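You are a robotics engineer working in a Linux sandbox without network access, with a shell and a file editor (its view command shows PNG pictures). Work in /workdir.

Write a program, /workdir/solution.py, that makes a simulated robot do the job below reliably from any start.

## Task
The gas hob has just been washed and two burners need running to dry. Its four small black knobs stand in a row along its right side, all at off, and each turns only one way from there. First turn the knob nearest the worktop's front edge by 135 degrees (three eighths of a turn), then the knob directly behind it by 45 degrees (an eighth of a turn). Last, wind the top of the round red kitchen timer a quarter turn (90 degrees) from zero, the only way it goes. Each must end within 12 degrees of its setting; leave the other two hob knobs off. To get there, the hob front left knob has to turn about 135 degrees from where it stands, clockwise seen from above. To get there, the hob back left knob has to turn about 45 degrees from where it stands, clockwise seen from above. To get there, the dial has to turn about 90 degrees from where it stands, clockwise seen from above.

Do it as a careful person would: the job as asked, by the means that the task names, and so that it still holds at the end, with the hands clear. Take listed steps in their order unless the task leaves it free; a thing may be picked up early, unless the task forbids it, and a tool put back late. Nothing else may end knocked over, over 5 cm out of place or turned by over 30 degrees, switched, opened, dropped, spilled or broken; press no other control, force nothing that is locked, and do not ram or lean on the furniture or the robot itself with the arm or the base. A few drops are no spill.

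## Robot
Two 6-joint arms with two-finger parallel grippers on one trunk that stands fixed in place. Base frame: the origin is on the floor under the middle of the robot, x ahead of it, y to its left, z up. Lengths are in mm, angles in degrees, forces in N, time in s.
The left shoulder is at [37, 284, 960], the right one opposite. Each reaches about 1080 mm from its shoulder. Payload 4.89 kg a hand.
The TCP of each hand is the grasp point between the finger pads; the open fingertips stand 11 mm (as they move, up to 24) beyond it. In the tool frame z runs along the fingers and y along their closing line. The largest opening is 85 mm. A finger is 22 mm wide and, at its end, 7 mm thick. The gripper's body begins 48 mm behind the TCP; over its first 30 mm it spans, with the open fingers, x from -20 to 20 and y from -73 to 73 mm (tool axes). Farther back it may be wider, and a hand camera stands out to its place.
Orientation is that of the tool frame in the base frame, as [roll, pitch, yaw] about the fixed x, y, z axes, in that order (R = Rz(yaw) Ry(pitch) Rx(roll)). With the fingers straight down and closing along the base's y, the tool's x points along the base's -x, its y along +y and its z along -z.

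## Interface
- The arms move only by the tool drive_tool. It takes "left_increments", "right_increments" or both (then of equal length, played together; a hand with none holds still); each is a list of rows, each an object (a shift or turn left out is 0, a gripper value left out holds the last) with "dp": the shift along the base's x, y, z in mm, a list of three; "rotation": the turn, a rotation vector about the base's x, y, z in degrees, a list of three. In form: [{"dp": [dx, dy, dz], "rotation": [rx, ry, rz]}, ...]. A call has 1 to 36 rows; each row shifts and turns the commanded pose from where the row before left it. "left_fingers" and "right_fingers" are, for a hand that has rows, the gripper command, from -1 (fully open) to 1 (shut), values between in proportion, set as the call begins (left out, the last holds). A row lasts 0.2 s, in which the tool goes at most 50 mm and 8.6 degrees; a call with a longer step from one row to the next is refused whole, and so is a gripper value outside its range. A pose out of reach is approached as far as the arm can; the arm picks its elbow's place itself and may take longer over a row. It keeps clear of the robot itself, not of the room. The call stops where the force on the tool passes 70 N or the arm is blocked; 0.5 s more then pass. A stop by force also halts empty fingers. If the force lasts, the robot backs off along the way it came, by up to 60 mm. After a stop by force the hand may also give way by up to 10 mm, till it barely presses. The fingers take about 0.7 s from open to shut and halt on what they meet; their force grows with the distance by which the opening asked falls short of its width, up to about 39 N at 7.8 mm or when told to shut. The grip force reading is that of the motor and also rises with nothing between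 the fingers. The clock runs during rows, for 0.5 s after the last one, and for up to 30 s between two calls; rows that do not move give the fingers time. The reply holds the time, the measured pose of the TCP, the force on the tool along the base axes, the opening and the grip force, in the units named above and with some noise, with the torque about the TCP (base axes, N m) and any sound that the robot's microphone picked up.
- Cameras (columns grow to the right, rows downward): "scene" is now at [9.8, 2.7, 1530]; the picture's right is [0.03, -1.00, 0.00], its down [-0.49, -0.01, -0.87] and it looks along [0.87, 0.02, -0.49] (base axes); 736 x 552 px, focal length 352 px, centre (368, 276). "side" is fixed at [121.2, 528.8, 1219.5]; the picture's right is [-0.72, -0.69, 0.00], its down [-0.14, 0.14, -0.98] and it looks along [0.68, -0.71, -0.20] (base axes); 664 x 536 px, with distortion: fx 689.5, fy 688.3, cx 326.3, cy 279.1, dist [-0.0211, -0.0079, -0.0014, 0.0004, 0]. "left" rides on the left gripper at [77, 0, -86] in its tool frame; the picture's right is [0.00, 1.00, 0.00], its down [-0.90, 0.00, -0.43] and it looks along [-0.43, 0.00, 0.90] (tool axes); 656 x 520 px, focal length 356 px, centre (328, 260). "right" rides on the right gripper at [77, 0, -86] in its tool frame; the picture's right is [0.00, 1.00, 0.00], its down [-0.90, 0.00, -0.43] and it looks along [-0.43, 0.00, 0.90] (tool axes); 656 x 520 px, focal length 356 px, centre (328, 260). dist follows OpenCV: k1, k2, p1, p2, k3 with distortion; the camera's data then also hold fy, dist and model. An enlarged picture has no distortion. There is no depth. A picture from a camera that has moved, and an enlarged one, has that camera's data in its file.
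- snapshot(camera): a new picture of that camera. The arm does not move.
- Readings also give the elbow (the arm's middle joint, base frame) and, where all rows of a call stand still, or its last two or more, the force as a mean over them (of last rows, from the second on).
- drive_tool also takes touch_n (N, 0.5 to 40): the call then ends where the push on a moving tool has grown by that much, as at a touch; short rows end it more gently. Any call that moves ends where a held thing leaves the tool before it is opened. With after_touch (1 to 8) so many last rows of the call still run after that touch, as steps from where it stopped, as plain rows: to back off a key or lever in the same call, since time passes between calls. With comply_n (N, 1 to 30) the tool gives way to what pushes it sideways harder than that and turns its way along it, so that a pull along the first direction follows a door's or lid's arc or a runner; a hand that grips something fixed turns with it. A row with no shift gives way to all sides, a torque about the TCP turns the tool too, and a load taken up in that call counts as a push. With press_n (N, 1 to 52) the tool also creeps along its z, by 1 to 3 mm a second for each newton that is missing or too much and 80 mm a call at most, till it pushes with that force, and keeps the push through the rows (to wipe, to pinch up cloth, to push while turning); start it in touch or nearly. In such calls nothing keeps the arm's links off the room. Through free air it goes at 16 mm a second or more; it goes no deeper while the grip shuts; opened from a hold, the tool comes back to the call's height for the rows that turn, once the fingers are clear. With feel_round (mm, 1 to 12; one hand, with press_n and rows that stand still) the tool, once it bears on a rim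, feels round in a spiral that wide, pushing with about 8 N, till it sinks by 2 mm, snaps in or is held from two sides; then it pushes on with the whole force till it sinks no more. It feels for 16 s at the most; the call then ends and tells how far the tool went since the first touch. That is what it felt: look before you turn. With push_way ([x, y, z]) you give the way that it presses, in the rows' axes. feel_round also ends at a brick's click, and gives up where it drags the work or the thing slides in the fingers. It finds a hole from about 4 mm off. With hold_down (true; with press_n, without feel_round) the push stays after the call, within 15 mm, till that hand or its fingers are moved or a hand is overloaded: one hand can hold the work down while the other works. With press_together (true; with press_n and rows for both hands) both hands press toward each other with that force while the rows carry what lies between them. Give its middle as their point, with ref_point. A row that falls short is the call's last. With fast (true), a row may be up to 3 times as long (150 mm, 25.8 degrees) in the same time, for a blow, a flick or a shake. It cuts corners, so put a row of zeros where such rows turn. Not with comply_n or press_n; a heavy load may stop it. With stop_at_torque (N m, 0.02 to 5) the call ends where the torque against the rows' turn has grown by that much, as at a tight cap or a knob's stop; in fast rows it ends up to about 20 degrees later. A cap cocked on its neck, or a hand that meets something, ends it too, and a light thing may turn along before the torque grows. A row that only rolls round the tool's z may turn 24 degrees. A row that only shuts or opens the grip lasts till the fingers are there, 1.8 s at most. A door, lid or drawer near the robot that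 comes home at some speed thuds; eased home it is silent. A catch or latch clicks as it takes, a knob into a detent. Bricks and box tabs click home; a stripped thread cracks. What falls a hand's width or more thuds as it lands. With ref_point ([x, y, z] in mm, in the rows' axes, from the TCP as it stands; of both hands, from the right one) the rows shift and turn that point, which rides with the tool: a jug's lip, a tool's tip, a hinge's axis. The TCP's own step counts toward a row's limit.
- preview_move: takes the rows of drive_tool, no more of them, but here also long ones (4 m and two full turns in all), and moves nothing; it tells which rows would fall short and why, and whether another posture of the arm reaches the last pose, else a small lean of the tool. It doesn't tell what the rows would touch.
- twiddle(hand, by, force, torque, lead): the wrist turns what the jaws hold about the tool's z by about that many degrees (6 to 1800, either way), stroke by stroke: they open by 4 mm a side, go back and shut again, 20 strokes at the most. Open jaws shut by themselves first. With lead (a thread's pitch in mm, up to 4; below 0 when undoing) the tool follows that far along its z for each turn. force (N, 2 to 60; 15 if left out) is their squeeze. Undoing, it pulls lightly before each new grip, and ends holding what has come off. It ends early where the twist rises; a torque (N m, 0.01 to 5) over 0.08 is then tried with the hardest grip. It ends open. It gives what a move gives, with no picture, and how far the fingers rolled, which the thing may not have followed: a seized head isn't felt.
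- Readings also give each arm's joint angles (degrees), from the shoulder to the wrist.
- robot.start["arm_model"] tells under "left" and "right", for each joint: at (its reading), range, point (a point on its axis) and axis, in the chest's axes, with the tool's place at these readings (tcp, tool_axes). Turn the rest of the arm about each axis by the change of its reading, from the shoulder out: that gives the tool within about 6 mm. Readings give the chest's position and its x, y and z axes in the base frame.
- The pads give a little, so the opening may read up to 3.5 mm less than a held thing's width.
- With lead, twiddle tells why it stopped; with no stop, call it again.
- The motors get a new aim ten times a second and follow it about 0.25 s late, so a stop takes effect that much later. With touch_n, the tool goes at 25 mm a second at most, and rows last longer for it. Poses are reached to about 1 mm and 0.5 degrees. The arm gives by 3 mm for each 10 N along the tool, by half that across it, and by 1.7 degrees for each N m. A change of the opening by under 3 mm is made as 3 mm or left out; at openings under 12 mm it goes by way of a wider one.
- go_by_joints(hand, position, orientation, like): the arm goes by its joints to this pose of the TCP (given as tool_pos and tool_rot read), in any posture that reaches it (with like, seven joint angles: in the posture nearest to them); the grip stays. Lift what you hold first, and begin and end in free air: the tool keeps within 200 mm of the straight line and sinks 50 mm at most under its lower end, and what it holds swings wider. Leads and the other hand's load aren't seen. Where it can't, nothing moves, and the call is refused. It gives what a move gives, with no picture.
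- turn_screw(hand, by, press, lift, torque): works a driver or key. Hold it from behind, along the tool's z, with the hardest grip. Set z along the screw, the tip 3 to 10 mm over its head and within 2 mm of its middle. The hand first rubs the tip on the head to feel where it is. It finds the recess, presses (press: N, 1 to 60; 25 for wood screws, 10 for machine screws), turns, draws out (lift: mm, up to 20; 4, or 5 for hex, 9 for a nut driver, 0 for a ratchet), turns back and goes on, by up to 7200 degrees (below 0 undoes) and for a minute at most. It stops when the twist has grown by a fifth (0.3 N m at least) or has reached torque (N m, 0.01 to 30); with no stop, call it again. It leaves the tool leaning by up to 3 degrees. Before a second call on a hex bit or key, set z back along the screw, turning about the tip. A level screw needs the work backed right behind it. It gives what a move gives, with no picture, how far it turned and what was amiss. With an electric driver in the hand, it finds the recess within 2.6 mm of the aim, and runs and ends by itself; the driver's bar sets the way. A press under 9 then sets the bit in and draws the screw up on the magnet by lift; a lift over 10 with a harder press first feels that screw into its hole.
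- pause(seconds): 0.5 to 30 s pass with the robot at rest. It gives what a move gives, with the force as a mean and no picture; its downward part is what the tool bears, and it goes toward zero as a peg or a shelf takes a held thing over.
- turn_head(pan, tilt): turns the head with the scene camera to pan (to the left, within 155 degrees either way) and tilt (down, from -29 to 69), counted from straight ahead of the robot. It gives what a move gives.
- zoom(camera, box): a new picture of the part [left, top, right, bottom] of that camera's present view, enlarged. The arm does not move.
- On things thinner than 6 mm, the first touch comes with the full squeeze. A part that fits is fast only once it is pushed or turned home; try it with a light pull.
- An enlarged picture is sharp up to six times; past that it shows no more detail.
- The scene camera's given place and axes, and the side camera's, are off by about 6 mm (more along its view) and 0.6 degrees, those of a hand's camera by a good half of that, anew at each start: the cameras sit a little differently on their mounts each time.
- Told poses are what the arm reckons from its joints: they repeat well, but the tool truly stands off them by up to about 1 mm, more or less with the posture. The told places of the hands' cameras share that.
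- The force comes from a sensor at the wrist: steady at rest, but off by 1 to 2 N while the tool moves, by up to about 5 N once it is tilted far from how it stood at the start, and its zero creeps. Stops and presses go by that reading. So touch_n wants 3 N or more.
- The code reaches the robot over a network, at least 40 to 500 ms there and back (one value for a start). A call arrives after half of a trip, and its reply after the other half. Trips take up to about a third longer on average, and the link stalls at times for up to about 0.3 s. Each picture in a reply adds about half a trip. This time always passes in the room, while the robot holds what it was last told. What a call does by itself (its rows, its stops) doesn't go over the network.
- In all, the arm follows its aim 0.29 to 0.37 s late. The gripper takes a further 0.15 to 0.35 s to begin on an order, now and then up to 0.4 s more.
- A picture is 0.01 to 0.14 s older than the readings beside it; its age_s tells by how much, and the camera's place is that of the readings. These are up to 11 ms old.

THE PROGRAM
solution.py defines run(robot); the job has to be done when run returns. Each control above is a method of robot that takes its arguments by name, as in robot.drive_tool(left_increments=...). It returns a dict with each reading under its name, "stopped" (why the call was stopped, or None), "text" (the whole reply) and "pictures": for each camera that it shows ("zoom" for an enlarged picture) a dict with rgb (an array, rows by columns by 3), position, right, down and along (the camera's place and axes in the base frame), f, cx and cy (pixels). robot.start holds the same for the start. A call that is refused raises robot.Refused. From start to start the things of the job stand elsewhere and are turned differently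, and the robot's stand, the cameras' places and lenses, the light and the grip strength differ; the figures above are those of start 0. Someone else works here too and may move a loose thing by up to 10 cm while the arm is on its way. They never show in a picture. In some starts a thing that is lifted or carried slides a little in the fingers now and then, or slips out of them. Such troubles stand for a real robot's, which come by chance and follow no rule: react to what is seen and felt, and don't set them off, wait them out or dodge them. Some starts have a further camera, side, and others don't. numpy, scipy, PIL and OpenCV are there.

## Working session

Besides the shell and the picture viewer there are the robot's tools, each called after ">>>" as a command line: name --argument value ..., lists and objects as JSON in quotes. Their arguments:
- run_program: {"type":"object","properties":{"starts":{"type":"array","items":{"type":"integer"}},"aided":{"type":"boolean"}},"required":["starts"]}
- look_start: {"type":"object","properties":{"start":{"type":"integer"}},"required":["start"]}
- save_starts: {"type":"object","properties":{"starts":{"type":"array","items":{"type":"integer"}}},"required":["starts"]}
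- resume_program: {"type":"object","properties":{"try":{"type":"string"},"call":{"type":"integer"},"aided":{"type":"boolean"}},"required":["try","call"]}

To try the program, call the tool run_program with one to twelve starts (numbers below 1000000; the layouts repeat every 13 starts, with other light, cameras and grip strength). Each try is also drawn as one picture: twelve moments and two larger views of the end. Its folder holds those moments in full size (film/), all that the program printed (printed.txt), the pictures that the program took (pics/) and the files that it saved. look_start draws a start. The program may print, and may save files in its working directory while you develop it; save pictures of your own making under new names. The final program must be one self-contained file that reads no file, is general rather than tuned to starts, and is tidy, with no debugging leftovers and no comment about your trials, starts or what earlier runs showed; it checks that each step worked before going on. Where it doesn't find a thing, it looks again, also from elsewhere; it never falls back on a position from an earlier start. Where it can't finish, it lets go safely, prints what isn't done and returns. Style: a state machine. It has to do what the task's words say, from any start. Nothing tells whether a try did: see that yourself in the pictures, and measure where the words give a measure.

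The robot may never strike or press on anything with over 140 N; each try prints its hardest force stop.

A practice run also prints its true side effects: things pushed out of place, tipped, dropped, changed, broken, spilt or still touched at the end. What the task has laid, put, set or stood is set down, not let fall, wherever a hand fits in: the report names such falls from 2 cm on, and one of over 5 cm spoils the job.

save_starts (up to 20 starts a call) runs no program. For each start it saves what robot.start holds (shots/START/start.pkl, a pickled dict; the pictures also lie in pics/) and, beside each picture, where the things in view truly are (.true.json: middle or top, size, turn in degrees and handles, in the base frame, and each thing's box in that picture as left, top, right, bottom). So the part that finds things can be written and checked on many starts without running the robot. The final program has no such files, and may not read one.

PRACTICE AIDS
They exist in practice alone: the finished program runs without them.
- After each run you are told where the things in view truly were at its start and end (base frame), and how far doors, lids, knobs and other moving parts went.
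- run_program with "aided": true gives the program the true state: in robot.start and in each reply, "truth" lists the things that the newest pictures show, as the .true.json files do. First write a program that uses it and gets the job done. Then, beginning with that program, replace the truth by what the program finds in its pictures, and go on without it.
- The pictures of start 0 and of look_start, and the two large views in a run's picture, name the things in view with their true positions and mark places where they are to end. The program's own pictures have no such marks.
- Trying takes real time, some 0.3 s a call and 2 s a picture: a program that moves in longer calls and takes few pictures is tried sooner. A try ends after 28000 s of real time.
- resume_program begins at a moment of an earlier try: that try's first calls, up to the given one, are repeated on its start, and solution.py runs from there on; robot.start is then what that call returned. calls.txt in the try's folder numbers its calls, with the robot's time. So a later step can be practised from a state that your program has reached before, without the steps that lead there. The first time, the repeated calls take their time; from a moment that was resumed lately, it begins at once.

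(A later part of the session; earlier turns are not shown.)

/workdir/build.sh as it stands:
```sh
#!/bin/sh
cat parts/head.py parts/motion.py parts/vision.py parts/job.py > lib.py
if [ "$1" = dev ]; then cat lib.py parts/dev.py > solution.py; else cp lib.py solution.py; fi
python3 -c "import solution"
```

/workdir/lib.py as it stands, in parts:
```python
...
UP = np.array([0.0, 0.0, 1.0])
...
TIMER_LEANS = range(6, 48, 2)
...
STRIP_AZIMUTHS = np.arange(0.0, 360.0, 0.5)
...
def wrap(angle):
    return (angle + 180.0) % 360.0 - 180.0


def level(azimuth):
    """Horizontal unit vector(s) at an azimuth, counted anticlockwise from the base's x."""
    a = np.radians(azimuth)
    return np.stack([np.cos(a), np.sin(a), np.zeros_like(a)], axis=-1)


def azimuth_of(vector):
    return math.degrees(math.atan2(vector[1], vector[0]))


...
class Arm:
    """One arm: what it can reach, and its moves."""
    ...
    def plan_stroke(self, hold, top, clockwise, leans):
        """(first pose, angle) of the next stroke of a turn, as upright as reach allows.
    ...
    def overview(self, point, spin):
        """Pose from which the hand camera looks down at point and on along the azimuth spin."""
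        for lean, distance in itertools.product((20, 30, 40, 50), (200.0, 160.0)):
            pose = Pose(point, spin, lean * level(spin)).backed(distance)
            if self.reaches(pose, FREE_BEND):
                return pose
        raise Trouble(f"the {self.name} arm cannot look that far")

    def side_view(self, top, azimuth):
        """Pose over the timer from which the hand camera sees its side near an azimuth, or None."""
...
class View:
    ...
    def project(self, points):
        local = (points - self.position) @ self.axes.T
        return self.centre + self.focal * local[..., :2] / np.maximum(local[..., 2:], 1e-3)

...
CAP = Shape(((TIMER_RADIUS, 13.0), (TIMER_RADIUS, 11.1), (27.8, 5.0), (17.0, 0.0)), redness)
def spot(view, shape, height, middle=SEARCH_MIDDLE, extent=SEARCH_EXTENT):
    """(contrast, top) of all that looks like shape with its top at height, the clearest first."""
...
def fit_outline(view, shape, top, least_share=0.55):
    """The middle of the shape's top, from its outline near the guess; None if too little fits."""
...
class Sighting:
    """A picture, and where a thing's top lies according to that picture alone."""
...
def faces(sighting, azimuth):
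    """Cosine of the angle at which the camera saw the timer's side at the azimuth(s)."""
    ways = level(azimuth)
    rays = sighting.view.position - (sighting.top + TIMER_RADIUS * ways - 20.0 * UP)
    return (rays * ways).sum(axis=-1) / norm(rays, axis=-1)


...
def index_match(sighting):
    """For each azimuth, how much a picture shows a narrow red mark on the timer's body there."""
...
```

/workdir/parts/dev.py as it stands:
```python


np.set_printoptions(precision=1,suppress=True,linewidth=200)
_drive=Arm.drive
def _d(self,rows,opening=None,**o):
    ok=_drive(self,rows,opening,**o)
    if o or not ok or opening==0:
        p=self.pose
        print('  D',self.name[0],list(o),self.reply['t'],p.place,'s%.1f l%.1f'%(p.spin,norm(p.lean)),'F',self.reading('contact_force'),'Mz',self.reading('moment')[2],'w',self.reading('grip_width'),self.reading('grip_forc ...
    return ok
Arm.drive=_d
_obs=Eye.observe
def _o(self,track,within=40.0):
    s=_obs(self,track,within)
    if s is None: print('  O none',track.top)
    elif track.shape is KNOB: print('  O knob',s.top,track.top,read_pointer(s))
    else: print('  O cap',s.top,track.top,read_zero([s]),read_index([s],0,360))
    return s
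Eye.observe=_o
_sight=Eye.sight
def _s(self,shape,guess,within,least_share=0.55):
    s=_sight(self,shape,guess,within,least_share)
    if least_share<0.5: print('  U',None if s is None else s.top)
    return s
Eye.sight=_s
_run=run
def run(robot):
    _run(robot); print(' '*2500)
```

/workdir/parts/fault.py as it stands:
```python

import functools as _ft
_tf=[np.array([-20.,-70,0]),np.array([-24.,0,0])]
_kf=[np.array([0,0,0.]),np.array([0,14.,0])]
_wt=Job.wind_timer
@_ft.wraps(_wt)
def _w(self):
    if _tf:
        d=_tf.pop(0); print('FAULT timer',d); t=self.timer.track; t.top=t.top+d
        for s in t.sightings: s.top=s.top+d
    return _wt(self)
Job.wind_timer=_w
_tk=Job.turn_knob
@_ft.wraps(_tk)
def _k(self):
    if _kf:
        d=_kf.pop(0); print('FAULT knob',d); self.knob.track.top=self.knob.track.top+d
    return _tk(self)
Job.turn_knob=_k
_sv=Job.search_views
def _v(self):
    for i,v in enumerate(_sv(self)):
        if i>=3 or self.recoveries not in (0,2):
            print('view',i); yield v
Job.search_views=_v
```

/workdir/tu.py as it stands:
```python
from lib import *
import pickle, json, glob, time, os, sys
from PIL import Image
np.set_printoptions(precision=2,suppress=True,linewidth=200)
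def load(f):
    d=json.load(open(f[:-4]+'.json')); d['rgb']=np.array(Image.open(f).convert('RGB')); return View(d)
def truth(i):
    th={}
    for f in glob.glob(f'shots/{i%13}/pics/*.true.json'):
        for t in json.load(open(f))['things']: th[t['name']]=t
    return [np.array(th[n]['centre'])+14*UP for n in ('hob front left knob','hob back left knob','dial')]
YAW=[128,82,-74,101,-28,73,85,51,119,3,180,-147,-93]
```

>>> run_program --starts '[39,49]'

```text
start 39: the program ran to its end; ended at 220 s after 158 calls; force stops 0; side effects: none; picture: runs/011_start39/film.png
truly, at the start (base frame, mm): hob front left knob middle [750.0, 165.0, 930.0], turned to 0.0 degrees (shut 0.0, open 160.0); hob back left knob middle [870.0, 165.0, 930.0], turned to 0.0 degrees (shut 0.0, open 160.0); dial middle [667.0, -161.0, 958.0], turned to 0.0 degrees (shut 0.0, open 355.0); kitchen timer middle [667.0, -161.0, 927.0], turned 128.0 degrees; oven temperature dial middle [639.0, 240.0, 810.0], turned to 0.0 degrees (shut 0.0, open 260.0); oven mode dial middle [639.0, 580.0, 810.0], turned to 0.0 degrees (shut 0.0, open 270.0)
truly, at the end (base frame, mm): hob front left knob middle [750.0, 165.0, 930.0], turned to 134.6 degrees (shut 0.0, open 160.0); hob back left knob middle [870.0, 165.0, 930.0], turned to 45.3 degrees (shut 0.0, open 160.0); dial middle [668.0, -161.0, 958.0], turned to 89.6 degrees (shut 0.0, open 355.0); kitchen timer middle [668.0, -161.0, 927.0], turned 127.0 degrees; oven mode dial middle [639.0, 580.0, 810.0], turned to 0.0 degrees (shut 0.0, open 270.0); oven temperature dial middle [639.0, 240.0, 810.0], turned to 0.0 degrees (shut 0.0, open 260.0)
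truly, parts that move: hob front left knob turns from 0 (shut) to 160 (open) degrees: 0 at the start, 0 to 134.6 on the way, 134.6 at the end; hob back left knob turns from 0 (shut) to 160 (open) degrees: 0 at the start, 0 to 45.3 on the way, 45.3 at the end; dial turns from 0 (shut) to 355 (open) degrees: 0 at the start, 0 to 91.1 on the way, 89.6 at the end; oven temperature dial turns from 0 (shut) to 260 (open) degrees: 0 at the start, 0 to 0 on the way, 0 at the end; oven mode dial turns from 0 (shut) to 270 (open) degrees: 0 at the start, 0 to 0 on the way, 0 at the end; hob back right knob turns from 0 (shut) to 160 (open) degrees: 0 at the start, 0 to 0 on the way, 0 at the end; hob front right knob turns from 0 (shut) to 160 (open) degrees: 0 at the start, 0 to 0 on the way, 0 at the end; top cutlery unit drawer slides from 0 (shut) to 445 (open) mm: 0 at the start, 0 to 0 on the way, 0 at the end

start 49: the program ran to its end; ended at 234 s after 169 calls; force stops 0; side effects: none; picture: runs/011_start49/film.png
truly, at the start (base frame, mm): hob front left knob middle [750.0, 165.0, 930.0], turned to 0.0 degrees (shut 0.0, open 160.0); hob back left knob middle [870.0, 165.0, 930.0], turned to 0.0 degrees (shut 0.0, open 160.0); dial middle [952.0, 77.0, 958.0], turned to 0.0 degrees (shut 0.0, open 355.0); oven mode dial middle [639.0, 580.0, 810.0], turned to 0.0 degrees (shut 0.0, open 270.0); oven temperature dial middle [639.0, 240.0, 810.0], turned to 0.0 degrees (shut 0.0, open 260.0); blue spatula middle [713.0, 827.0, 1052.0], turned -117.0 degrees; yellow spoon rest middle [720.0, 761.0, 918.0], turned 8.0 degrees; sauce spoon middle [780.0, 841.0, 1058.0], turned -54.0 degrees; tub of sea salt middle [855.0, 785.0, 990.0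], turned -40.0 degrees
truly, at the end (base frame, mm): hob front left knob middle [750.0, 165.0, 930.0], turned to 135.4 degrees (shut 0.0, open 160.0); hob back left knob middle [870.0, 165.0, 930.0], turned to 44.5 degrees (shut 0.0, open 160.0); dial middle [952.0, 77.0, 958.0], turned to 87.7 degrees (shut 0.0, open 355.0); oven mode dial middle [639.0, 580.0, 810.0], turned to 0.0 degrees (shut 0.0, open 270.0); oven temperature dial middle [639.0, 240.0, 810.0], turned to 0.0 degrees (shut 0.0, open 260.0)
truly, parts that move: hob front left knob turns from 0 (shut) to 160 (open) degrees: 0 at the start, 0 to 135.4 on the way, 135.4 at the end; hob back left knob turns from 0 (shut) to 160 (open) degrees: 0 at the start, 0 to 44.5 on the way, 44.5 at the end; dial turns from 0 (shut) to 355 (open) degrees: 0 at the start, 0 to 88.7 on the way, 87.7 at the end; oven mode dial turns from 0 (shut) to 270 (open) degrees: 0 at the start, 0 to 0 on the way, 0 at the end; oven temperature dial turns from 0 (shut) to 260 (open) degrees: 0 at the start, 0 to 0 on the way, 0 at the end; hob back right knob turns from 0 (shut) to 160 (open) degrees: 0 at the start, 0 to 0 on the way, 0 at the end; hob front right knob turns from 0 (shut) to 160 (open) degrees: 0 at the start, 0 to 0 on the way, 0 at the end; top cutlery unit drawer slides from 0 (shut) to 445 (open) mm: 0 at the start, 0 to 0 on the way, 0 at the end
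```

```bash
cd /workdir && ./build.sh dev; for s in 39 49; do echo == $s; grep -vE "^ *$" runs/011_start$s/printed.txt | tr -s ' ' | cut -c1-130 | grep -vE "O (cap|knob)"; done
```

```text
== 39
view 3
FAULT knob [0. 0. 0.]
 D l ['touch_n'] 32.8 [750.4 165.2 948.8] s47.0 l0.1 F [0. 0.4 0.3] Mz 0.03 w 52.4 0.1 el 71.2 
 D l [] 35.2 [750.1 165.4 949.1] s47.0 l0.0 F [ 0.7 -0.8 5.2] Mz 0.08 w 34.8 43.9 el 71.2 
 D l ['stop_at_torque'] 42.1 [749.8 164.8 949.6] s-87.7 l0.4 F [ 0.5 -2.4 1.6] Mz 0.06 w 34.8 43.7 el 71.0 
The front knob stands at 134.1 degrees.
FAULT knob [ 0. 14. 0.]
 D l ['touch_n'] 61.2 [869.9 179.2 963.1] s6.0 l0.4 F [-0.2 1. 2.2] Mz -0.01 w 52.4 0.0 el 37.9 STOP stopped in row 7 (left hand):
turn_knob: the fingers met something on their way round the second knob
view 0
 D l ['touch_n'] 90.2 [870.4 165.1 948.4] s5.1 l0.0 F [-0.3 -0.4 0.1] Mz 0.02 w 52.4 0.0 el 37.5 
 D l [] 92.6 [870.4 164.9 948.6] s5.1 l0.0 F [ 0.1 -0.3 0.3] Mz -0.04 w 34.8 43.6 el 37.5 
 D l ['stop_at_torque'] 96.0 [870.2 164.7 948.6] s-40.0 l0.2 F [-0.1 -3.3 0.7] Mz 0.02 w 34.8 43.5 el 37.0 
The second knob stands at 46.0 degrees.
view 0
The timer stands at 0.0 degrees.
FAULT timer [-20. -70. 0.]
 D r ['touch_n'] 127.1 [ 649.6 -222.7 981.2] s64.3 l5.9 F [-0.3 0.3 0.3] Mz 0.02 w 26.4 0.0 el 95.1 
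wind_timer: the fingertips did not meet the timer
view 3
view 4
view 5
The timer stands at 0.0 degrees.
FAULT timer [-24. 0. 0.]
 D r ['touch_n'] 169.3 [ 645.3 -152.2 996.4] s70.2 l6.0 F [-1.8 0.4 2.1] Mz -0.01 w 26.0 0.0 el 89.8 STOP stopped in row 14 (right
 U [ 663.8 -161. 971.7]
wind_timer: the timer is not under the fingertips
view 0
The timer stands at 0.0 degrees.
 D r ['touch_n'] 197.3 [ 668.8 -152.4 996.4] s69.4 l5.9 F [-0.4 -0.4 1.6] Mz 0.01 w 26.0 0.1 el 85.7 STOP stopped in row 13 (right
 U [ 663.7 -160.9 971.5]
 D r ['press_n', 'push_way'] 200.5 [ 668.1 -152.2 995.8] s69.6 l5.9 F [-4.3 -0.7 29.4] Mz 0.03 w 24.1 0.1 el 85.9 
 D r ['press_n', 'push_way'] 205.7 [ 675.1 -162.4 995.4] s-22.7 l6.3 F [-1.9 0. 33.2] Mz 0.12 w 25.6 4.9 el 86.4 
The timer stands at 90.5 degrees.
Both knobs and the timer are set.
== 49
view 3
FAULT knob [0. 0. 0.]
 D l ['touch_n'] 35.2 [751.6 164.6 949.1] s47.0 l0.0 F [-0.7 0.1 -0.1] Mz 0.0 w 52.5 0.0 el 70.8 
 D l [] 37.6 [751.2 165.1 948.6] s47.0 l0.1 F [-1.6 1.4 -0.1] Mz -0.02 w 34.8 36.7 el 70.8 
 D l ['stop_at_torque'] 44.5 [750.7 164.4 949.4] s-87.9 l0.2 F [0.5 4.2 0.1] Mz 0.05 w 34.8 36.5 el 70.7 
The front knob stands at 135.6 degrees.
FAULT knob [ 0. 14. 0.]
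 D l ['touch_n'] 61.5 [871.6 178.2 964.5] s5.9 l0.3 F [0.2 0.3 1.9] Mz 0.02 w 52.5 0.3 el 36.7 STOP stopped in row 7 (left hand): 
turn_knob: the fingers met something on their way round the second knob
view 0
 D l ['touch_n'] 91.2 [870.5 164.8 948.8] s4.8 l0.2 F [-0.3 0. 0.1] Mz 0.01 w 52.5 0.1 el 37.2 
 D l [] 93.6 [870.6 164.8 949. ] s4.8 l0.2 F [ 0.1 -0.4 0.2] Mz -0.06 w 34.8 36.9 el 37.2 
 D l ['stop_at_torque'] 96.8 [870.5 164.7 949.1] s-39.7 l0.3 F [-0.8 -1. -0.1] Mz 0.11 w 34.8 36.3 el 37.6 
The second knob stands at 44.9 degrees.
view 0
The timer stands at 0.0 degrees.
FAULT timer [-20. -70. 0.]
 D l ['touch_n'] 126.5 [931.8 6.8 983.2] s-2.4 l26.2 F [-0.8 -1.3 0. ] Mz 0.13 w 25.9 0.0 el 28.5 
wind_timer: the fingertips did not meet the timer
view 3
The timer stands at 0.0 degrees.
FAULT timer [-24. 0. 0.]
 D l ['touch_n'] 164.1 [930.8 76.2 993.9] s1.6 l18.1 F [-0.8 -1.4 0.8] Mz 0.09 w 25.9 0.1 el 25.3 STOP stopped in row 16 (left han
 U [951.3 78.8 972.6]
wind_timer: the timer is not under the fingertips
view 0
The timer stands at 0.0 degrees.
 D l ['touch_n'] 194.6 [951.9 76.5 998.7] s2.3 l24.3 F [-0.5 -1. 1.3] Mz 0.11 w 26.3 0.5 el 27.4 STOP stopped in row 14 (left hand
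 U [951.1 79. 972.6]
 D l ['press_n', 'push_way'] 197.8 [951.5 76.4 998.2] s2.1 l25.3 F [-1.6 0. 30.8] Mz 0.11 w 24.8 8.7 el 29.4 
 D l ['press_n', 'push_way'] 201.3 [951.6 77. 998.3] s-44.0 l25.6 F [-0.4 -2.4 32. ] Mz 0.23 w 24.1 6.0 el 30.8 
The timer stands at 45.0 degrees.
 D l ['touch_n'] 218.8 [952.6 76.5 998.4] s3.0 l24.1 F [-0.8 -1.3 1.8] Mz 0.11 w 25.9 0.0 el 26.2 STOP stopped in row 14 (left han
 U [951.1 79. 973. ]
 D l ['press_n', 'push_way'] 221.5 [952.1 76.4 997.9] s3.4 l25.2 F [-3. -0.4 31.7] Mz 0.09 w 26.6 3.0 el 28.3 
 D l ['press_n', 'push_way'] 224.9 [951.9 76.6 998.2] s-45.0 l25.0 F [-2.4 -3.3 32.5] Mz 0.23 w 23.7 6.0 el 28.9 
The timer stands at 89.0 degrees.
Both knobs and the timer are set.
```

```bash
cd /workdir; cat > /tmp/t4.py <<'E'
import sys; sys.path.insert(0,'/workdir')
from tu import *
class R: pass
r=R(); r.start=pickle.load(open('shots/0/start.pkl','rb'))
arms=[Arm(r,n) for n in ('left','right')]
ys=range(150,-501,-50)
print('     '+''.join(f'{y:>9}' for y in ys))
for x in range(1120,629,-35):
    line=f'{x:5}'
    for y in ys:
        top=np.array([x,y,972.]); a=min(arms,key=lambda a:norm(top-a.base))
        try:
            a.overview(top,azimuth_of(top-a.base)); o=' '
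        except Trouble: o='!'
        try:
            f,s=a.plan_stroke(timer_hold,top,92.5,TIMER_LEANS); c=f'{norm(f.lean):.0f}/{s:.0f}'
        except Trouble: c='--'
        near=azimuth_of(a.base-top)
        n=sum(a.side_view(top,near+k) is not None for k in (0,90,180,270)) if x>1000 or y==0 else ''
        line+=f'{o+c+"."+str(n):>9}'
    print(line)
E
time python3 /tmp/t4.py
```

```text
           150      100       50        0      -50     -100     -150     -200     -250     -300     -350     -400     -450     -500
 1120     --.0     --.0     --.0     --.0     --.0     --.0     --.0     --.0     --.0     --.3     --.3     --.3     --.3     --.3
 1085     --.3     --.0     --.0     --.0     --.0     --.0     --.3  46/23.3  44/23.3  40/23.3  40/23.3  38/23.3  38/23.3  40/23.3
 1050  40/23.3  44/23.3     --.3     --.0     --.3  44/23.3  40/23.3  36/23.3  34/23.3  34/46.3  32/46.3  32/46.3  32/46.3  32/46.3
 1015  32/46.3  34/23.3  38/23.3  44/23.3  38/23.3  34/23.3  32/46.3  30/46.3  26/46.3  24/46.3  24/46.3  24/46.3  24/46.3  24/46.3
  980   24/46.   28/46.   32/46.  36/23.3   32/46.   28/46.   24/46.   20/46.   18/46.   16/46.   16/46.   16/46.   16/46.   16/46.
  945   16/46.   20/46.   24/46.  30/46.3   24/46.   20/46.   16/46.   14/46.   16/92.   14/92.   12/92.   12/92.   12/92.   12/92.
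  910   14/92.   14/46.   16/46.  22/46.4   16/46.   14/46.   14/92.   10/92.    8/92.    6/92.    6/92.    6/92.    6/92.    6/92.
  875    6/92.   10/92.   14/92.  14/46.4   14/92.   10/92.    6/92.    6/92.    6/92.    6/92.    6/92.    6/92.    6/92.    6/92.
  840    6/92.    6/92.    8/92.  12/92.4    8/92.    6/92.    6/92.    6/92.    6/92.    6/92.    6/92.    6/92.    6/92.    6/92.
  805    6/92.    6/92.    6/92.   6/92.4    6/92.    6/92.    6/92.    6/92.    6/92.    6/92.    6/92.    6/92.    6/92.    6/92.
  770    6/92.    6/92.    6/92.   6/92.4    6/92.    6/92.    6/92.    6/92.    6/92.    6/92.    6/92.    6/92.    6/92.    6/92.
  735    6/92.    6/92.    6/92.   6/92.4    6/92.    6/92.    6/92.    6/92.    6/92.    6/92.    6/92.    6/92.    6/92.    6/92.
  700    6/92.    6/92.    6/92.   6/92.4    6/92.    6/92.    6/92.    6/92.    6/92.    6/92.    6/92.    6/92.    6/92.    6/92.
  665    6/92.    6/92.    6/92.   6/92.4    6/92.    6/92.    6/92.    6/92.    6/92.    6/92.    6/92.    6/92.    6/92.    6/92.
  630    6/92.    6/92.    6/92.   6/92.4    6/92.    6/92.    6/92.    6/92.    6/92.    6/92.    6/92.    6/92.    6/92.    6/92.
real	0m14.292s
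user	0m14.353s
sys	0m0.052s
```

```bash
cd /workdir && ./build.sh dev; echo "TIMER_LEANS = range(42, 48, 2)" >> solution.py
```

```text
(no output)
```

>>> run_program --starts '[42,62]'

```text
start 42: the program ran to its end; ended at 344 s after 237 calls; force stops 0; side effects: none; picture: runs/012_start42/film.png
truly, at the start (base frame, mm): hob front left knob middle [750.0, 65.0, 930.0], turned to 0.0 degrees (shut 0.0, open 160.0); hob back left knob middle [870.0, 65.0, 930.0], turned to 0.0 degrees (shut 0.0, open 160.0); dial middle [980.0, -272.0, 958.0], turned to 0.0 degrees (shut 0.0, open 355.0); block of washing-up soap middle [980.0, -390.0, 929.0], turned 84.0 degrees; soap dish middle [980.0, -390.0, 917.0], turned 84.0 degrees; kitchen timer middle [980.0, -272.0, 927.0], turned 101.0 degrees; oven temperature dial middle [639.0, 140.0, 810.0], turned to 0.0 degrees (shut 0.0, open 260.0); top cutlery unit drawer middle [843.0, -240.0, 756.0], slid to 0.0 (shut 0.0, open 445.0)
truly, at the end (base frame, mm): hob front left knob middle [750.0, 65.0, 930.0], turned to 134.2 degrees (shut 0.0, open 160.0); hob back left knob middle [870.0, 65.0, 930.0], turned to 44.7 degrees (shut 0.0, open 160.0); dial middle [980.0, -272.0, 958.0], turned to 87.1 degrees (shut 0.0, open 355.0); blue spatula middle [713.0, 727.0, 1052.0], turned -117.0 degrees; oven mode dial middle [639.0, 480.0, 810.0], turned to 0.0 degrees (shut 0.0, open 270.0); jam spoon middle [670.0, 780.0, 1064.0], turned -173.0 degrees; yellow spoon rest middle [720.0, 661.0, 918.0], turned 8.0 degrees
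truly, parts that move: hob front left knob turns from 0 (shut) to 160 (open) degrees: 0 at the start, 0 to 134.2 on the way, 134.2 at the end; hob back left knob turns from 0 (shut) to 160 (open) degrees: 0 at the start, 0 to 44.7 on the way, 44.7 at the end; dial turns from 0 (shut) to 355 (open) degrees: 0 at the start, 0 to 91.2 on the way, 87.1 at the end; oven temperature dial turns from 0 (shut) to 260 (open) degrees: 0 at the start, 0 to 0 on the way, 0 at the end; top cutlery unit drawer slides from 0 (shut) to 445 (open) mm: 0 at the start, 0 to 0 on the way, 0 at the end; oven mode dial turns from 0 (shut) to 270 (open) degrees: 0 at the start, 0 to 0 on the way, 0 at the end; hob back right knob turns from 0 (shut) to 160 (open) degrees: 0 at the start, 0 to 0 on the way, 0 at the end; hob front right knob turns from 0 (shut) to 160 (open) degrees: 0 at the start, 0 to 0 on the way, 0 at the end

start 62: the program ran to its end; ended at 176 s after 154 calls; force stops 0; side effects: none; picture: runs/012_start62/film.png
truly, at the start (base frame, mm): hob front left knob middle [750.0, 165.0, 930.0], turned to 0.0 degrees (shut 0.0, open 160.0); hob back left knob middle [870.0, 165.0, 930.0], turned to 0.0 degrees (shut 0.0, open 160.0); dial middle [952.0, 77.0, 958.0], turned to 0.0 degrees (shut 0.0, open 355.0); oven temperature dial middle [639.0, 240.0, 810.0], turned to 0.0 degrees (shut 0.0, open 260.0)
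truly, at the end (base frame, mm): hob front left knob middle [750.0, 165.0, 930.0], turned to 135.0 degrees (shut 0.0, open 160.0); hob back left knob middle [870.0, 165.0, 930.0], turned to 45.3 degrees (shut 0.0, open 160.0); dial middle [952.0, 77.0, 958.0], turned to 85.7 degrees (shut 0.0, open 355.0); oven mode dial middle [639.0, 580.0, 810.0], turned to 0.0 degrees (shut 0.0, open 270.0); oven temperature dial middle [639.0, 240.0, 810.0], turned to 0.0 degrees (shut 0.0, open 260.0)
truly, parts that move: hob front left knob turns from 0 (shut) to 160 (open) degrees: 0 at the start, 0 to 135.2 on the way, 135 at the end; hob back left knob turns from 0 (shut) to 160 (open) degrees: 0 at the start, 0 to 45.3 on the way, 45.3 at the end; dial turns from 0 (shut) to 355 (open) degrees: 0 at the start, 0 to 86.6 on the way, 85.7 at the end; oven temperature dial turns from 0 (shut) to 260 (open) degrees: 0 at the start, 0 to 0 on the way, 0 at the end; oven mode dial turns from 0 (shut) to 270 (open) degrees: 0 at the start, 0 to 0 on the way, 0 at the end; hob back right knob turns from 0 (shut) to 160 (open) degrees: 0 at the start, 0 to 0 on the way, 0 at the end; hob front right knob turns from 0 (shut) to 160 (open) degrees: 0 at the start, 0 to 0 on the way, 0 at the end; top cutlery unit drawer slides from 0 (shut) to 445 (open) mm: 0 at the start, 0 to 0 on the way, 0 at the end
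```

```bash
cd /workdir && ./build.sh dev; for s in 42 62; do echo == $s; grep -vE "^ *$" runs/012_start$s/printed.txt | tr -s ' ' | cut -c1-130 | sed -n '/second knob stands/,$p' | grep -vE "O (cap|knob)"; done
```

```text
== 42
The second knob stands at 45.1 degrees.
The timer stands at 0.0 degrees.
 D r ['touch_n'] 85.8 [ 971.1 -272.5 995.9] s21.4 l42.1 F [3. 2. 1.] Mz -0.07 w 26.4 0.0 el 64.1 STOP stopped in row 14 (right han
 U [ 976.5 -269.1 973.4]
 D r ['press_n', 'push_way'] 88.9 [ 970.5 -272.6 994.9] s21.4 l43.8 F [-1. 2.7 32.7] Mz -0.06 w 27.3 10.0 el 65.4 
 D r ['press_n', 'push_way'] 91.2 [ 970.1 -268.8 995.4] s-1.6 l44.0 F [ 0.8 2. 31. ] Mz -0.06 w 24.0 4.9 el 64.9 
The mark on the timer's body is hidden; the body is taken to have stood still.
The timer stands at 22.0 degrees.
 D r ['touch_n'] 126.8 [ 971.6 -274.4 996.1] s21.4 l42.2 F [3.3 2.9 1.5] Mz -0.15 w 25.5 0.0 el 64.1 STOP stopped in row 14 (right
 U [ 976.5 -269.2 973.1]
 D r ['press_n', 'push_way'] 129.2 [ 971. -274.7 995.1] s21.6 l43.8 F [ 0.6 3.2 31.7] Mz -0.17 w 26.7 1.9 el 65.2 
 D r ['press_n', 'push_way'] 131.6 [ 970.3 -270.9 995.1] s-2.7 l43.8 F [ 0.3 1.6 31. ] Mz -0.07 w 26.7 2.8 el 64.6 
The mark on the timer's body is hidden; the body is taken to have stood still.
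The timer stands at 42.5 degrees.
 D r ['touch_n'] 169.2 [ 971.8 -274.7 996. ] s17.8 l41.8 F [2.6 2.4 1.5] Mz -0.16 w 25.5 0.1 el 64.2 STOP stopped in row 13 (right
 U [ 976.5 -268.8 973.1]
 D r ['press_n', 'push_way'] 171.6 [ 971.1 -274.7 995.2] s17.9 l43.6 F [ 0.6 2.7 30.7] Mz -0.22 w 26.7 1.9 el 65.5 
 D r ['press_n', 'push_way'] 175.1 [ 970.4 -271.8 995.5] s0.2 l43.6 F [-0.7 2.2 30.6] Mz -0.22 w 23.7 1.4 el 65.0 
The mark on the timer's body is hidden; the body is taken to have stood still.
The timer stands at 55.0 degrees.
 D r ['touch_n'] 212.5 [ 971.8 -274.8 996.2] s19.0 l42.4 F [3.4 2.4 0.7] Mz -0.1 w 25.5 0.0 el 64.5 STOP stopped in row 13 (right 
 U [ 976.5 -269.1 973.1]
 D r ['press_n', 'push_way'] 214.9 [ 971.3 -274.9 995.3] s19.2 l43.6 F [ 1.1 2.2 30.9] Mz -0.08 w 26.4 2.4 el 65.3 
 D r ['press_n', 'push_way'] 217.3 [ 970.6 -271.8 995.2] s-1.0 l43.7 F [-0.2 2.5 30.7] Mz -0.28 w 26.7 2.8 el 64.9 
The mark on the timer's body is hidden; the body is taken to have stood still.
The timer stands at 71.0 degrees.
 D r ['touch_n'] 253.8 [ 972.2 -274.5 996.1] s21.4 l42.3 F [3.3 2.6 1.2] Mz -0.09 w 26.4 0.1 el 64.0 STOP stopped in row 14 (right
 U [ 976.6 -269.1 973.3]
 D r ['press_n', 'push_way'] 257.0 [ 971.5 -273.9 994.9] s21.4 l43.6 F [ 1.3 3.2 30. ] Mz -0.12 w 27.6 0.4 el 65.1 
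 D r ['press_n', 'push_way'] 260.2 [ 970.6 -270.5 995.1] s-2.8 l43.9 F [-1.5 1.5 31.7] Mz -0.21 w 26.4 2.8 el 64.6 
The mark on the timer's body is hidden; the body is taken to have stood still.
The timer stands at 88.5 degrees.
 D r ['touch_n'] 298.2 [ 971.6 -273.7 996. ] s12.4 l42.4 F [2.7 2.2 0.8] Mz -0.11 w 26.4 0.1 el 64.9 STOP stopped in row 13 (right
 U [ 976.9 -268.6 973.3]
 D r ['press_n', 'push_way'] 301.2 [ 970.8 -273. 995.4] s12.8 l43.6 F [ 1.4 2.3 32.4] Mz -0.17 w 23.7 6.9 el 65.8 
 D r ['press_n', 'push_way'] 303.0 [ 970.4 -272.1 995.6] s6.3 l43.6 F [ 0.3 2.1 31.8] Mz -0.05 w 23.7 6.4 el 65.6 
The mark on the timer's body is hidden; the body is taken to have stood still.
The timer stands at 91.0 degrees.
Both knobs and the timer are set.
== 62
The second knob stands at 46.2 degrees.
The timer stands at 0.0 degrees.
 D l ['touch_n'] 78.5 [944. 78.6 997. ] s-9.8 l42.1 F [-0.9 0.2 3. ] Mz 0.01 w 25.9 0.3 el 56.7 STOP stopped in row 14 (left hand)
 U [954.2 80. 975.4]
 D l ['press_n', 'push_way'] 80.7 [943. 78.4 996.4] s-9.4 l43.6 F [-0.2 0.6 30.6] Mz -0.05 w 26.9 1.6 el 57.8 
 D l ['press_n', 'push_way'] 83.7 [944.4 81. 996.4] s-33.1 l43.7 F [-0.7 -1.5 32.9] Mz 0.06 w 24.0 1.3 el 58.6 
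The timer stands at 24.5 degrees.
 D l ['touch_n'] 100.7 [942.8 78.7 997.1] s-9.3 l42.2 F [-0.9 0.1 3.1] Mz 0.03 w 26.4 0.1 el 57.0 STOP stopped in row 14 (left han
 U [954.3 80.3 975.1]
 D l ['press_n', 'push_way'] 103.6 [942.7 78.5 995.8] s-9.6 l43.6 F [-0.4 0.3 30. ] Mz 0.02 w 30.7 3.3 el 58.1 
 D l ['press_n', 'push_way'] 105.9 [943.5 81.8 996.4] s-32.3 l43.7 F [-2.7 0.8 33.3] Mz 0.12 w 24.0 2.3 el 58.9 
The timer stands at 44.5 degrees.
 D l ['touch_n'] 122.0 [944.1 78.2 997.3] s-9.0 l42.3 F [-1.2 0.3 3.4] Mz 0.03 w 25.9 0.1 el 56.6 STOP stopped in row 14 (left han
 U [953.9 80.2 975.2]
 D l ['press_n', 'push_way'] 124.2 [943.5 78.4 996.2] s-9.0 l44.0 F [ 0.1 0.4 31.1] Mz 0.02 w 26.9 1.3 el 58.0 
 D l ['press_n', 'push_way'] 127.3 [944.6 81.5 996.5] s-33.5 l43.7 F [-1.7 0.6 33.6] Mz 0.11 w 24.0 2.5 el 58.4 
The timer stands at 66.5 degrees.
 D l ['touch_n'] 142.6 [943.6 78.4 997.1] s-14.0 l42.5 F [-1. 0.4 3.2] Mz 0.0 w 25.6 0.2 el 57.7 STOP stopped in row 14 (left hand
 U [954. 80.2 975.7]
 D l ['press_n', 'push_way'] 144.7 [942.9 78.7 996.2] s-14.0 l44.3 F [ 0.9 0.1 31.4] Mz 0.04 w 25.9 0.9 el 59.2 
 D l ['press_n', 'push_way'] 146.6 [943.8 80.5 996.4] s-27.4 l43.8 F [-1.7 0.6 32.3] Mz 0.15 w 26.4 1.7 el 59.2 
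The timer stands at 78.5 degrees.
 D l ['touch_n'] 163.0 [944.4 79.3 997.2] s-13.6 l42.0 F [-0.6 0.3 3.5] Mz 0.02 w 26.4 0.0 el 57.3 STOP stopped in row 15 (left ha
 U [954. 80.1 975.4]
 D l ['press_n', 'push_way'] 165.2 [943.6 79.3 996.3] s-13.7 l43.7 F [ 0. 0.8 31. ] Mz 0.03 w 26.9 1.0 el 58.6 
 D l ['press_n', 'push_way'] 167.8 [943.9 80.2 996.1] s-28.4 l43.6 F [ 1.3 -1.7 31.5] Mz 0.05 w 25.9 0.0 el 58.9 
The timer stands at 90.5 degrees.
Both knobs and the timer are set.
```

```bash
cd /workdir && cat > /tmp/collect.py <<'E'
import sys; sys.path.insert(0,'/workdir')
from tu import *
out=[]
for d in sorted(glob.glob('runs/0*_start*')):
    st=int(d.split('start')[1]); tr=truth(st)
    for f in sorted(glob.glob(d+'/pics/*_zoom.png')):
        v=load(f)
        if v.position[2]>1450: continue
        dd=[norm(v.project(t-15*UP)-np.array(v.rgb.shape[1::-1])/2) for t in tr]
        if np.argmin(dd)!=2: continue
        sp=spot(v,CAP,972.,tr[2],20.)
        if not sp: continue
        top=fit_outline(v,CAP,sp[0][1])
        if top is not None: out.append((f,st,top))
pickle.dump(out,open('/workdir/caps.pkl','wb')); print(len(out))
E
python3 /tmp/collect.py
cat > /tmp/t5.py <<'E'
import sys; sys.path.insert(0,'/workdir')
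from tu import *
rows=[]
for f,st,top in pickle.load(open('caps.pkl','rb')):
    s=Sighting(load(f),top); true=(YAW[st%13]-90)%360
    fa=float(faces(s,true))
    if fa<-0.05: continue
    m=index_match(s); near=np.abs(wrap(STRIP_AZIMUTHS-true))<12
    ray=s.view.position-(top+31*level(true)-34*UP)
    tang=ray@level(true+90); rad=ray@level(true)
    rows.append((fa,f[5:],tang/max(rad,1e-3),wrap(STRIP_AZIMUTHS[(m*near).argmax()]-true),(m*near).max(),(m*~near).max()))
rows.sort()
last=None
for r in rows:
    key=(r[1][:11],round(r[0],2))
    if key!=last: print('%.2f %s t/r %.1f err %.1f m %.2f other %.2f'%r)
    last=key
E
python3 /tmp/t5.py
```

```text
250
-0.04 012_start62/pics/118_zoom.png t/r 166449.1 err 11.5 m 0.08 other 0.10
-0.03 010_start35/pics/080_zoom.png t/r -82786.9 err 87.0 m -0.00 other 0.01
-0.03 012_start62/pics/093_zoom.png t/r 165654.0 err 11.5 m 0.16 other 0.21
-0.02 010_start33/pics/082_zoom.png t/r -68954.2 err 39.0 m -0.00 other 0.00
-0.00 010_start33/pics/077_zoom.png t/r -74828.9 err 39.0 m -0.00 other 0.01
0.00 010_start38/pics/070_zoom.png t/r 89.8 err -177.0 m -0.00 other -0.00
0.01 010_start37/pics/066_zoom.png t/r 63.3 err -123.0 m -0.00 other -0.00
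0.03 012_start62/pics/164_zoom.png t/r 30.8 err 9.5 m 0.29 other 0.14
0.03 010_start38/pics/076_zoom.png t/r 14.6 err 5.5 m 0.03 other -0.00
0.04 012_start62/pics/142_zoom.png t/r 20.4 err 8.5 m 0.18 other 0.02
0.05 009_start29/pics/079_zoom.png t/r -7.8 err -3.5 m 0.02 other 0.01
0.06 012_start42/pics/257_zoom.png t/r 6.7 err 2.5 m 0.03 other 0.01
0.06 009_start28/pics/075_zoom.png t/r 6.2 err 2.5 m 0.03 other -0.00
0.06 012_start42/pics/158_zoom.png t/r 6.6 err 1.5 m 0.01 other 0.01
0.06 009_start28/pics/080_zoom.png t/r 7.6 err 3.0 m 0.03 other 0.00
0.06 012_start42/pics/123_zoom.png t/r 6.2 err 2.0 m 0.04 other 0.01
0.07 012_start42/pics/224_zoom.png t/r 6.0 err 2.5 m 0.05 other 0.01
0.07 009_start29/pics/074_zoom.png t/r 5.4 err 2.5 m 0.05 other -0.00
0.07 011_start49/pics/134_zoom.png t/r 9.4 err 2.5 m 0.02 other 0.02
0.07 008_start10/pics/093_zoom.png t/r 9.1 err 4.5 m 0.04 other 0.06
0.07 012_start42/pics/095_zoom.png t/r -5.5 err -3.0 m 0.07 other 0.01
0.07 011_start49/pics/182_zoom.png t/r 9.0 err 2.5 m 0.01 other 0.02
0.07 012_start42/pics/262_zoom.png t/r -5.4 err -3.0 m 0.09 other 0.01
0.07 008_start10/pics/069_zoom.png t/r 8.6 err 0.5 m 0.01 other 0.05
0.07 012_start42/pics/228_zoom.png t/r -5.2 err -3.0 m 0.11 other 0.01
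0.07 011_start49/pics/104_zoom.png t/r 8.7 err 2.5 m 0.03 other 0.02
0.07 012_start42/pics/128_zoom.png t/r -5.1 err -3.0 m 0.09 other 0.01
0.08 009_start29/pics/137_zoom.png t/r 4.6 err 2.0 m 0.10 other 0.00
0.08 012_start62/pics/061_zoom.png t/r 6.8 err 5.5 m 0.06 other 0.01
0.08 011_start49/pics/153_zoom.png t/r 6.5 err 3.0 m 0.05 other 0.03
0.09 009_start29/pics/147_zoom.png t/r 4.3 err 2.0 m 0.12 other 0.00
0.09 011_start49/pics/098_zoom.png t/r 6.3 err 3.5 m 0.03 other 0.02
0.09 009_start29/pics/084_zoom.png t/r 4.1 err 2.0 m 0.17 other 0.00
0.09 011_start49/pics/127_zoom.png t/r 5.7 err 3.5 m 0.10 other 0.02
0.09 009_start29/pics/197_zoom.png t/r 4.0 err 1.0 m 0.15 other 0.00
0.13 012_start62/pics/138_zoom.png t/r 6.3 err 5.5 m 0.24 other 0.02
0.14 012_start62/pics/067_zoom.png t/r 6.0 err 5.5 m 0.25 other 0.02
0.15 008_start10/pics/062_zoom.png t/r 3.8 err 3.0 m 0.16 other 0.04
0.18 009_start30/pics/070_zoom.png t/r -1.3 err -1.5 m 0.64 other 0.01
0.19 010_start37/pics/073_zoom.png t/r 1.3 err -0.5 m 0.61 other -0.00
0.20 010_start37/pics/092_zoom.png t/r 1.2 err -0.5 m 0.51 other -0.00
0.20 009_start28/pics/068_zoom.png t/r -1.1 err -1.0 m 0.58 other 0.00
0.21 010_start38/pics/063_zoom.png t/r -1.1 err 0.0 m 0.65 other 0.02
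0.22 009_start28/pics/088_zoom.png t/r -1.1 err -1.0 m 0.59 other 0.00
0.23 012_start62/pics/135_zoom.png t/r 3.4 err 4.5 m 0.31 other 0.02
0.24 012_start62/pics/154_zoom.png t/r 3.5 err 4.0 m 0.34 other 0.01
0.24 010_start38/pics/084_zoom.png t/r -0.9 err 0.0 m 0.66 other 0.01
0.24 012_start62/pics/157_zoom.png t/r 3.3 err 4.0 m 0.35 other 0.02
0.24 010_start38/pics/067_zoom.png t/r 0.5 err 1.0 m 0.64 other 0.01
0.25 012_start62/pics/177_zoom.png t/r 3.2 err 4.0 m 0.36 other 0.02
0.26 009_start30/pics/073_zoom.png t/r 0.4 err 0.0 m 0.67 other 0.01
0.26 009_start28/pics/072_zoom.png t/r 0.4 err 0.0 m 0.58 other -0.00
0.29 009_start31/pics/068_zoom.png t/r -0.0 err 0.0 m 0.67 other 0.00
0.30 009_start31/pics/096_zoom.png t/r 0.0 err 0.0 m 0.67 other -0.00
0.30 008_start10/pics/086_zoom.png t/r 1.7 err 1.0 m 0.33 other 0.04
0.30 012_start62/pics/064_zoom.png t/r 2.6 err 3.5 m 0.33 other 0.01
0.30 008_start10/pics/065_zoom.png t/r 1.6 err 1.0 m 0.33 other 0.03
0.31 011_start49/pics/156_zoom.png t/r 1.7 err 0.5 m 0.28 other 0.03
0.31 010_start33/pics/066_zoom.png t/r -1.6 err -1.5 m 0.55 other 0.01
0.31 012_start62/pics/086_zoom.png t/r 2.5 err 3.5 m 0.40 other 0.02
0.31 011_start49/pics/101_zoom.png t/r 1.6 err 0.0 m 0.29 other 0.02
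0.31 012_start62/pics/083_zoom.png t/r 2.5 err 3.5 m 0.45 other 0.02
0.31 008_start10/pics/109_zoom.png t/r 1.6 err 0.5 m 0.32 other 0.03
0.32 011_start49/pics/179_zoom.png t/r 1.6 err 0.0 m 0.29 other 0.02
0.32 012_start62/pics/132_zoom.png t/r 2.5 err 3.5 m 0.35 other 0.01
0.37 009_start30/pics/081_zoom.png t/r 0.3 err 0.0 m 0.66 other 0.01
0.39 009_start30/pics/063_zoom.png t/r -0.8 err -1.0 m 0.67 other 0.01
0.46 010_start38/pics/060_zoom.png t/r 0.3 err 0.5 m 0.69 other 0.02
0.49 009_start28/pics/065_zoom.png t/r 0.3 err 0.0 m 0.66 other 0.00
0.51 010_start38/pics/088_zoom.png t/r 0.4 err 0.5 m 0.70 other -0.00
0.51 008_start1/pics/101_zoom.png t/r -0.4 err 0.0 m 0.65 other 0.01
0.52 009_start28/pics/092_zoom.png t/r 0.3 err -0.5 m 0.66 other 0.00
0.53 010_start33/pics/096_zoom.png t/r 0.0 err 0.0 m 0.65 other 0.00
0.53 011_start39/pics/185_zoom.png t/r 0.0 err -0.5 m 0.62 other 0.02
0.53 010_start34/pics/067_zoom.png t/r 0.0 err -0.5 m 0.68 other 0.00
0.53 008_start1/pics/073_zoom.png t/r -0.4 err 0.0 m 0.64 other 0.01
0.53 008_start0/pics/122_zoom.png t/r -0.0 err -0.5 m 0.66 other 0.00
0.54 008_start0/pics/068_zoom.png t/r 0.1 err 0.5 m 0.67 other 0.00
0.54 009_start32/pics/091_zoom.png t/r -0.0 err 0.5 m 0.69 other 0.01
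0.54 010_start34/pics/094_zoom.png t/r 0.0 err -0.5 m 0.68 other 0.00
0.54 008_start0/pics/097_zoom.png t/r 0.1 err -0.5 m 0.66 other 0.00
0.55 009_start32/pics/117_zoom.png t/r -0.1 err 0.0 m 0.69 other 0.00
0.55 009_start30/pics/092_zoom.png t/r 0.0 err -0.5 m 0.68 other 0.00
0.55 010_start35/pics/069_zoom.png t/r 0.0 err -1.0 m 0.67 other 0.01
0.55 010_start37/pics/069_zoom.png t/r 0.0 err -1.0 m 0.65 other -0.00
0.56 009_start32/pics/064_zoom.png t/r -0.0 err 0.5 m 0.70 other 0.01
```

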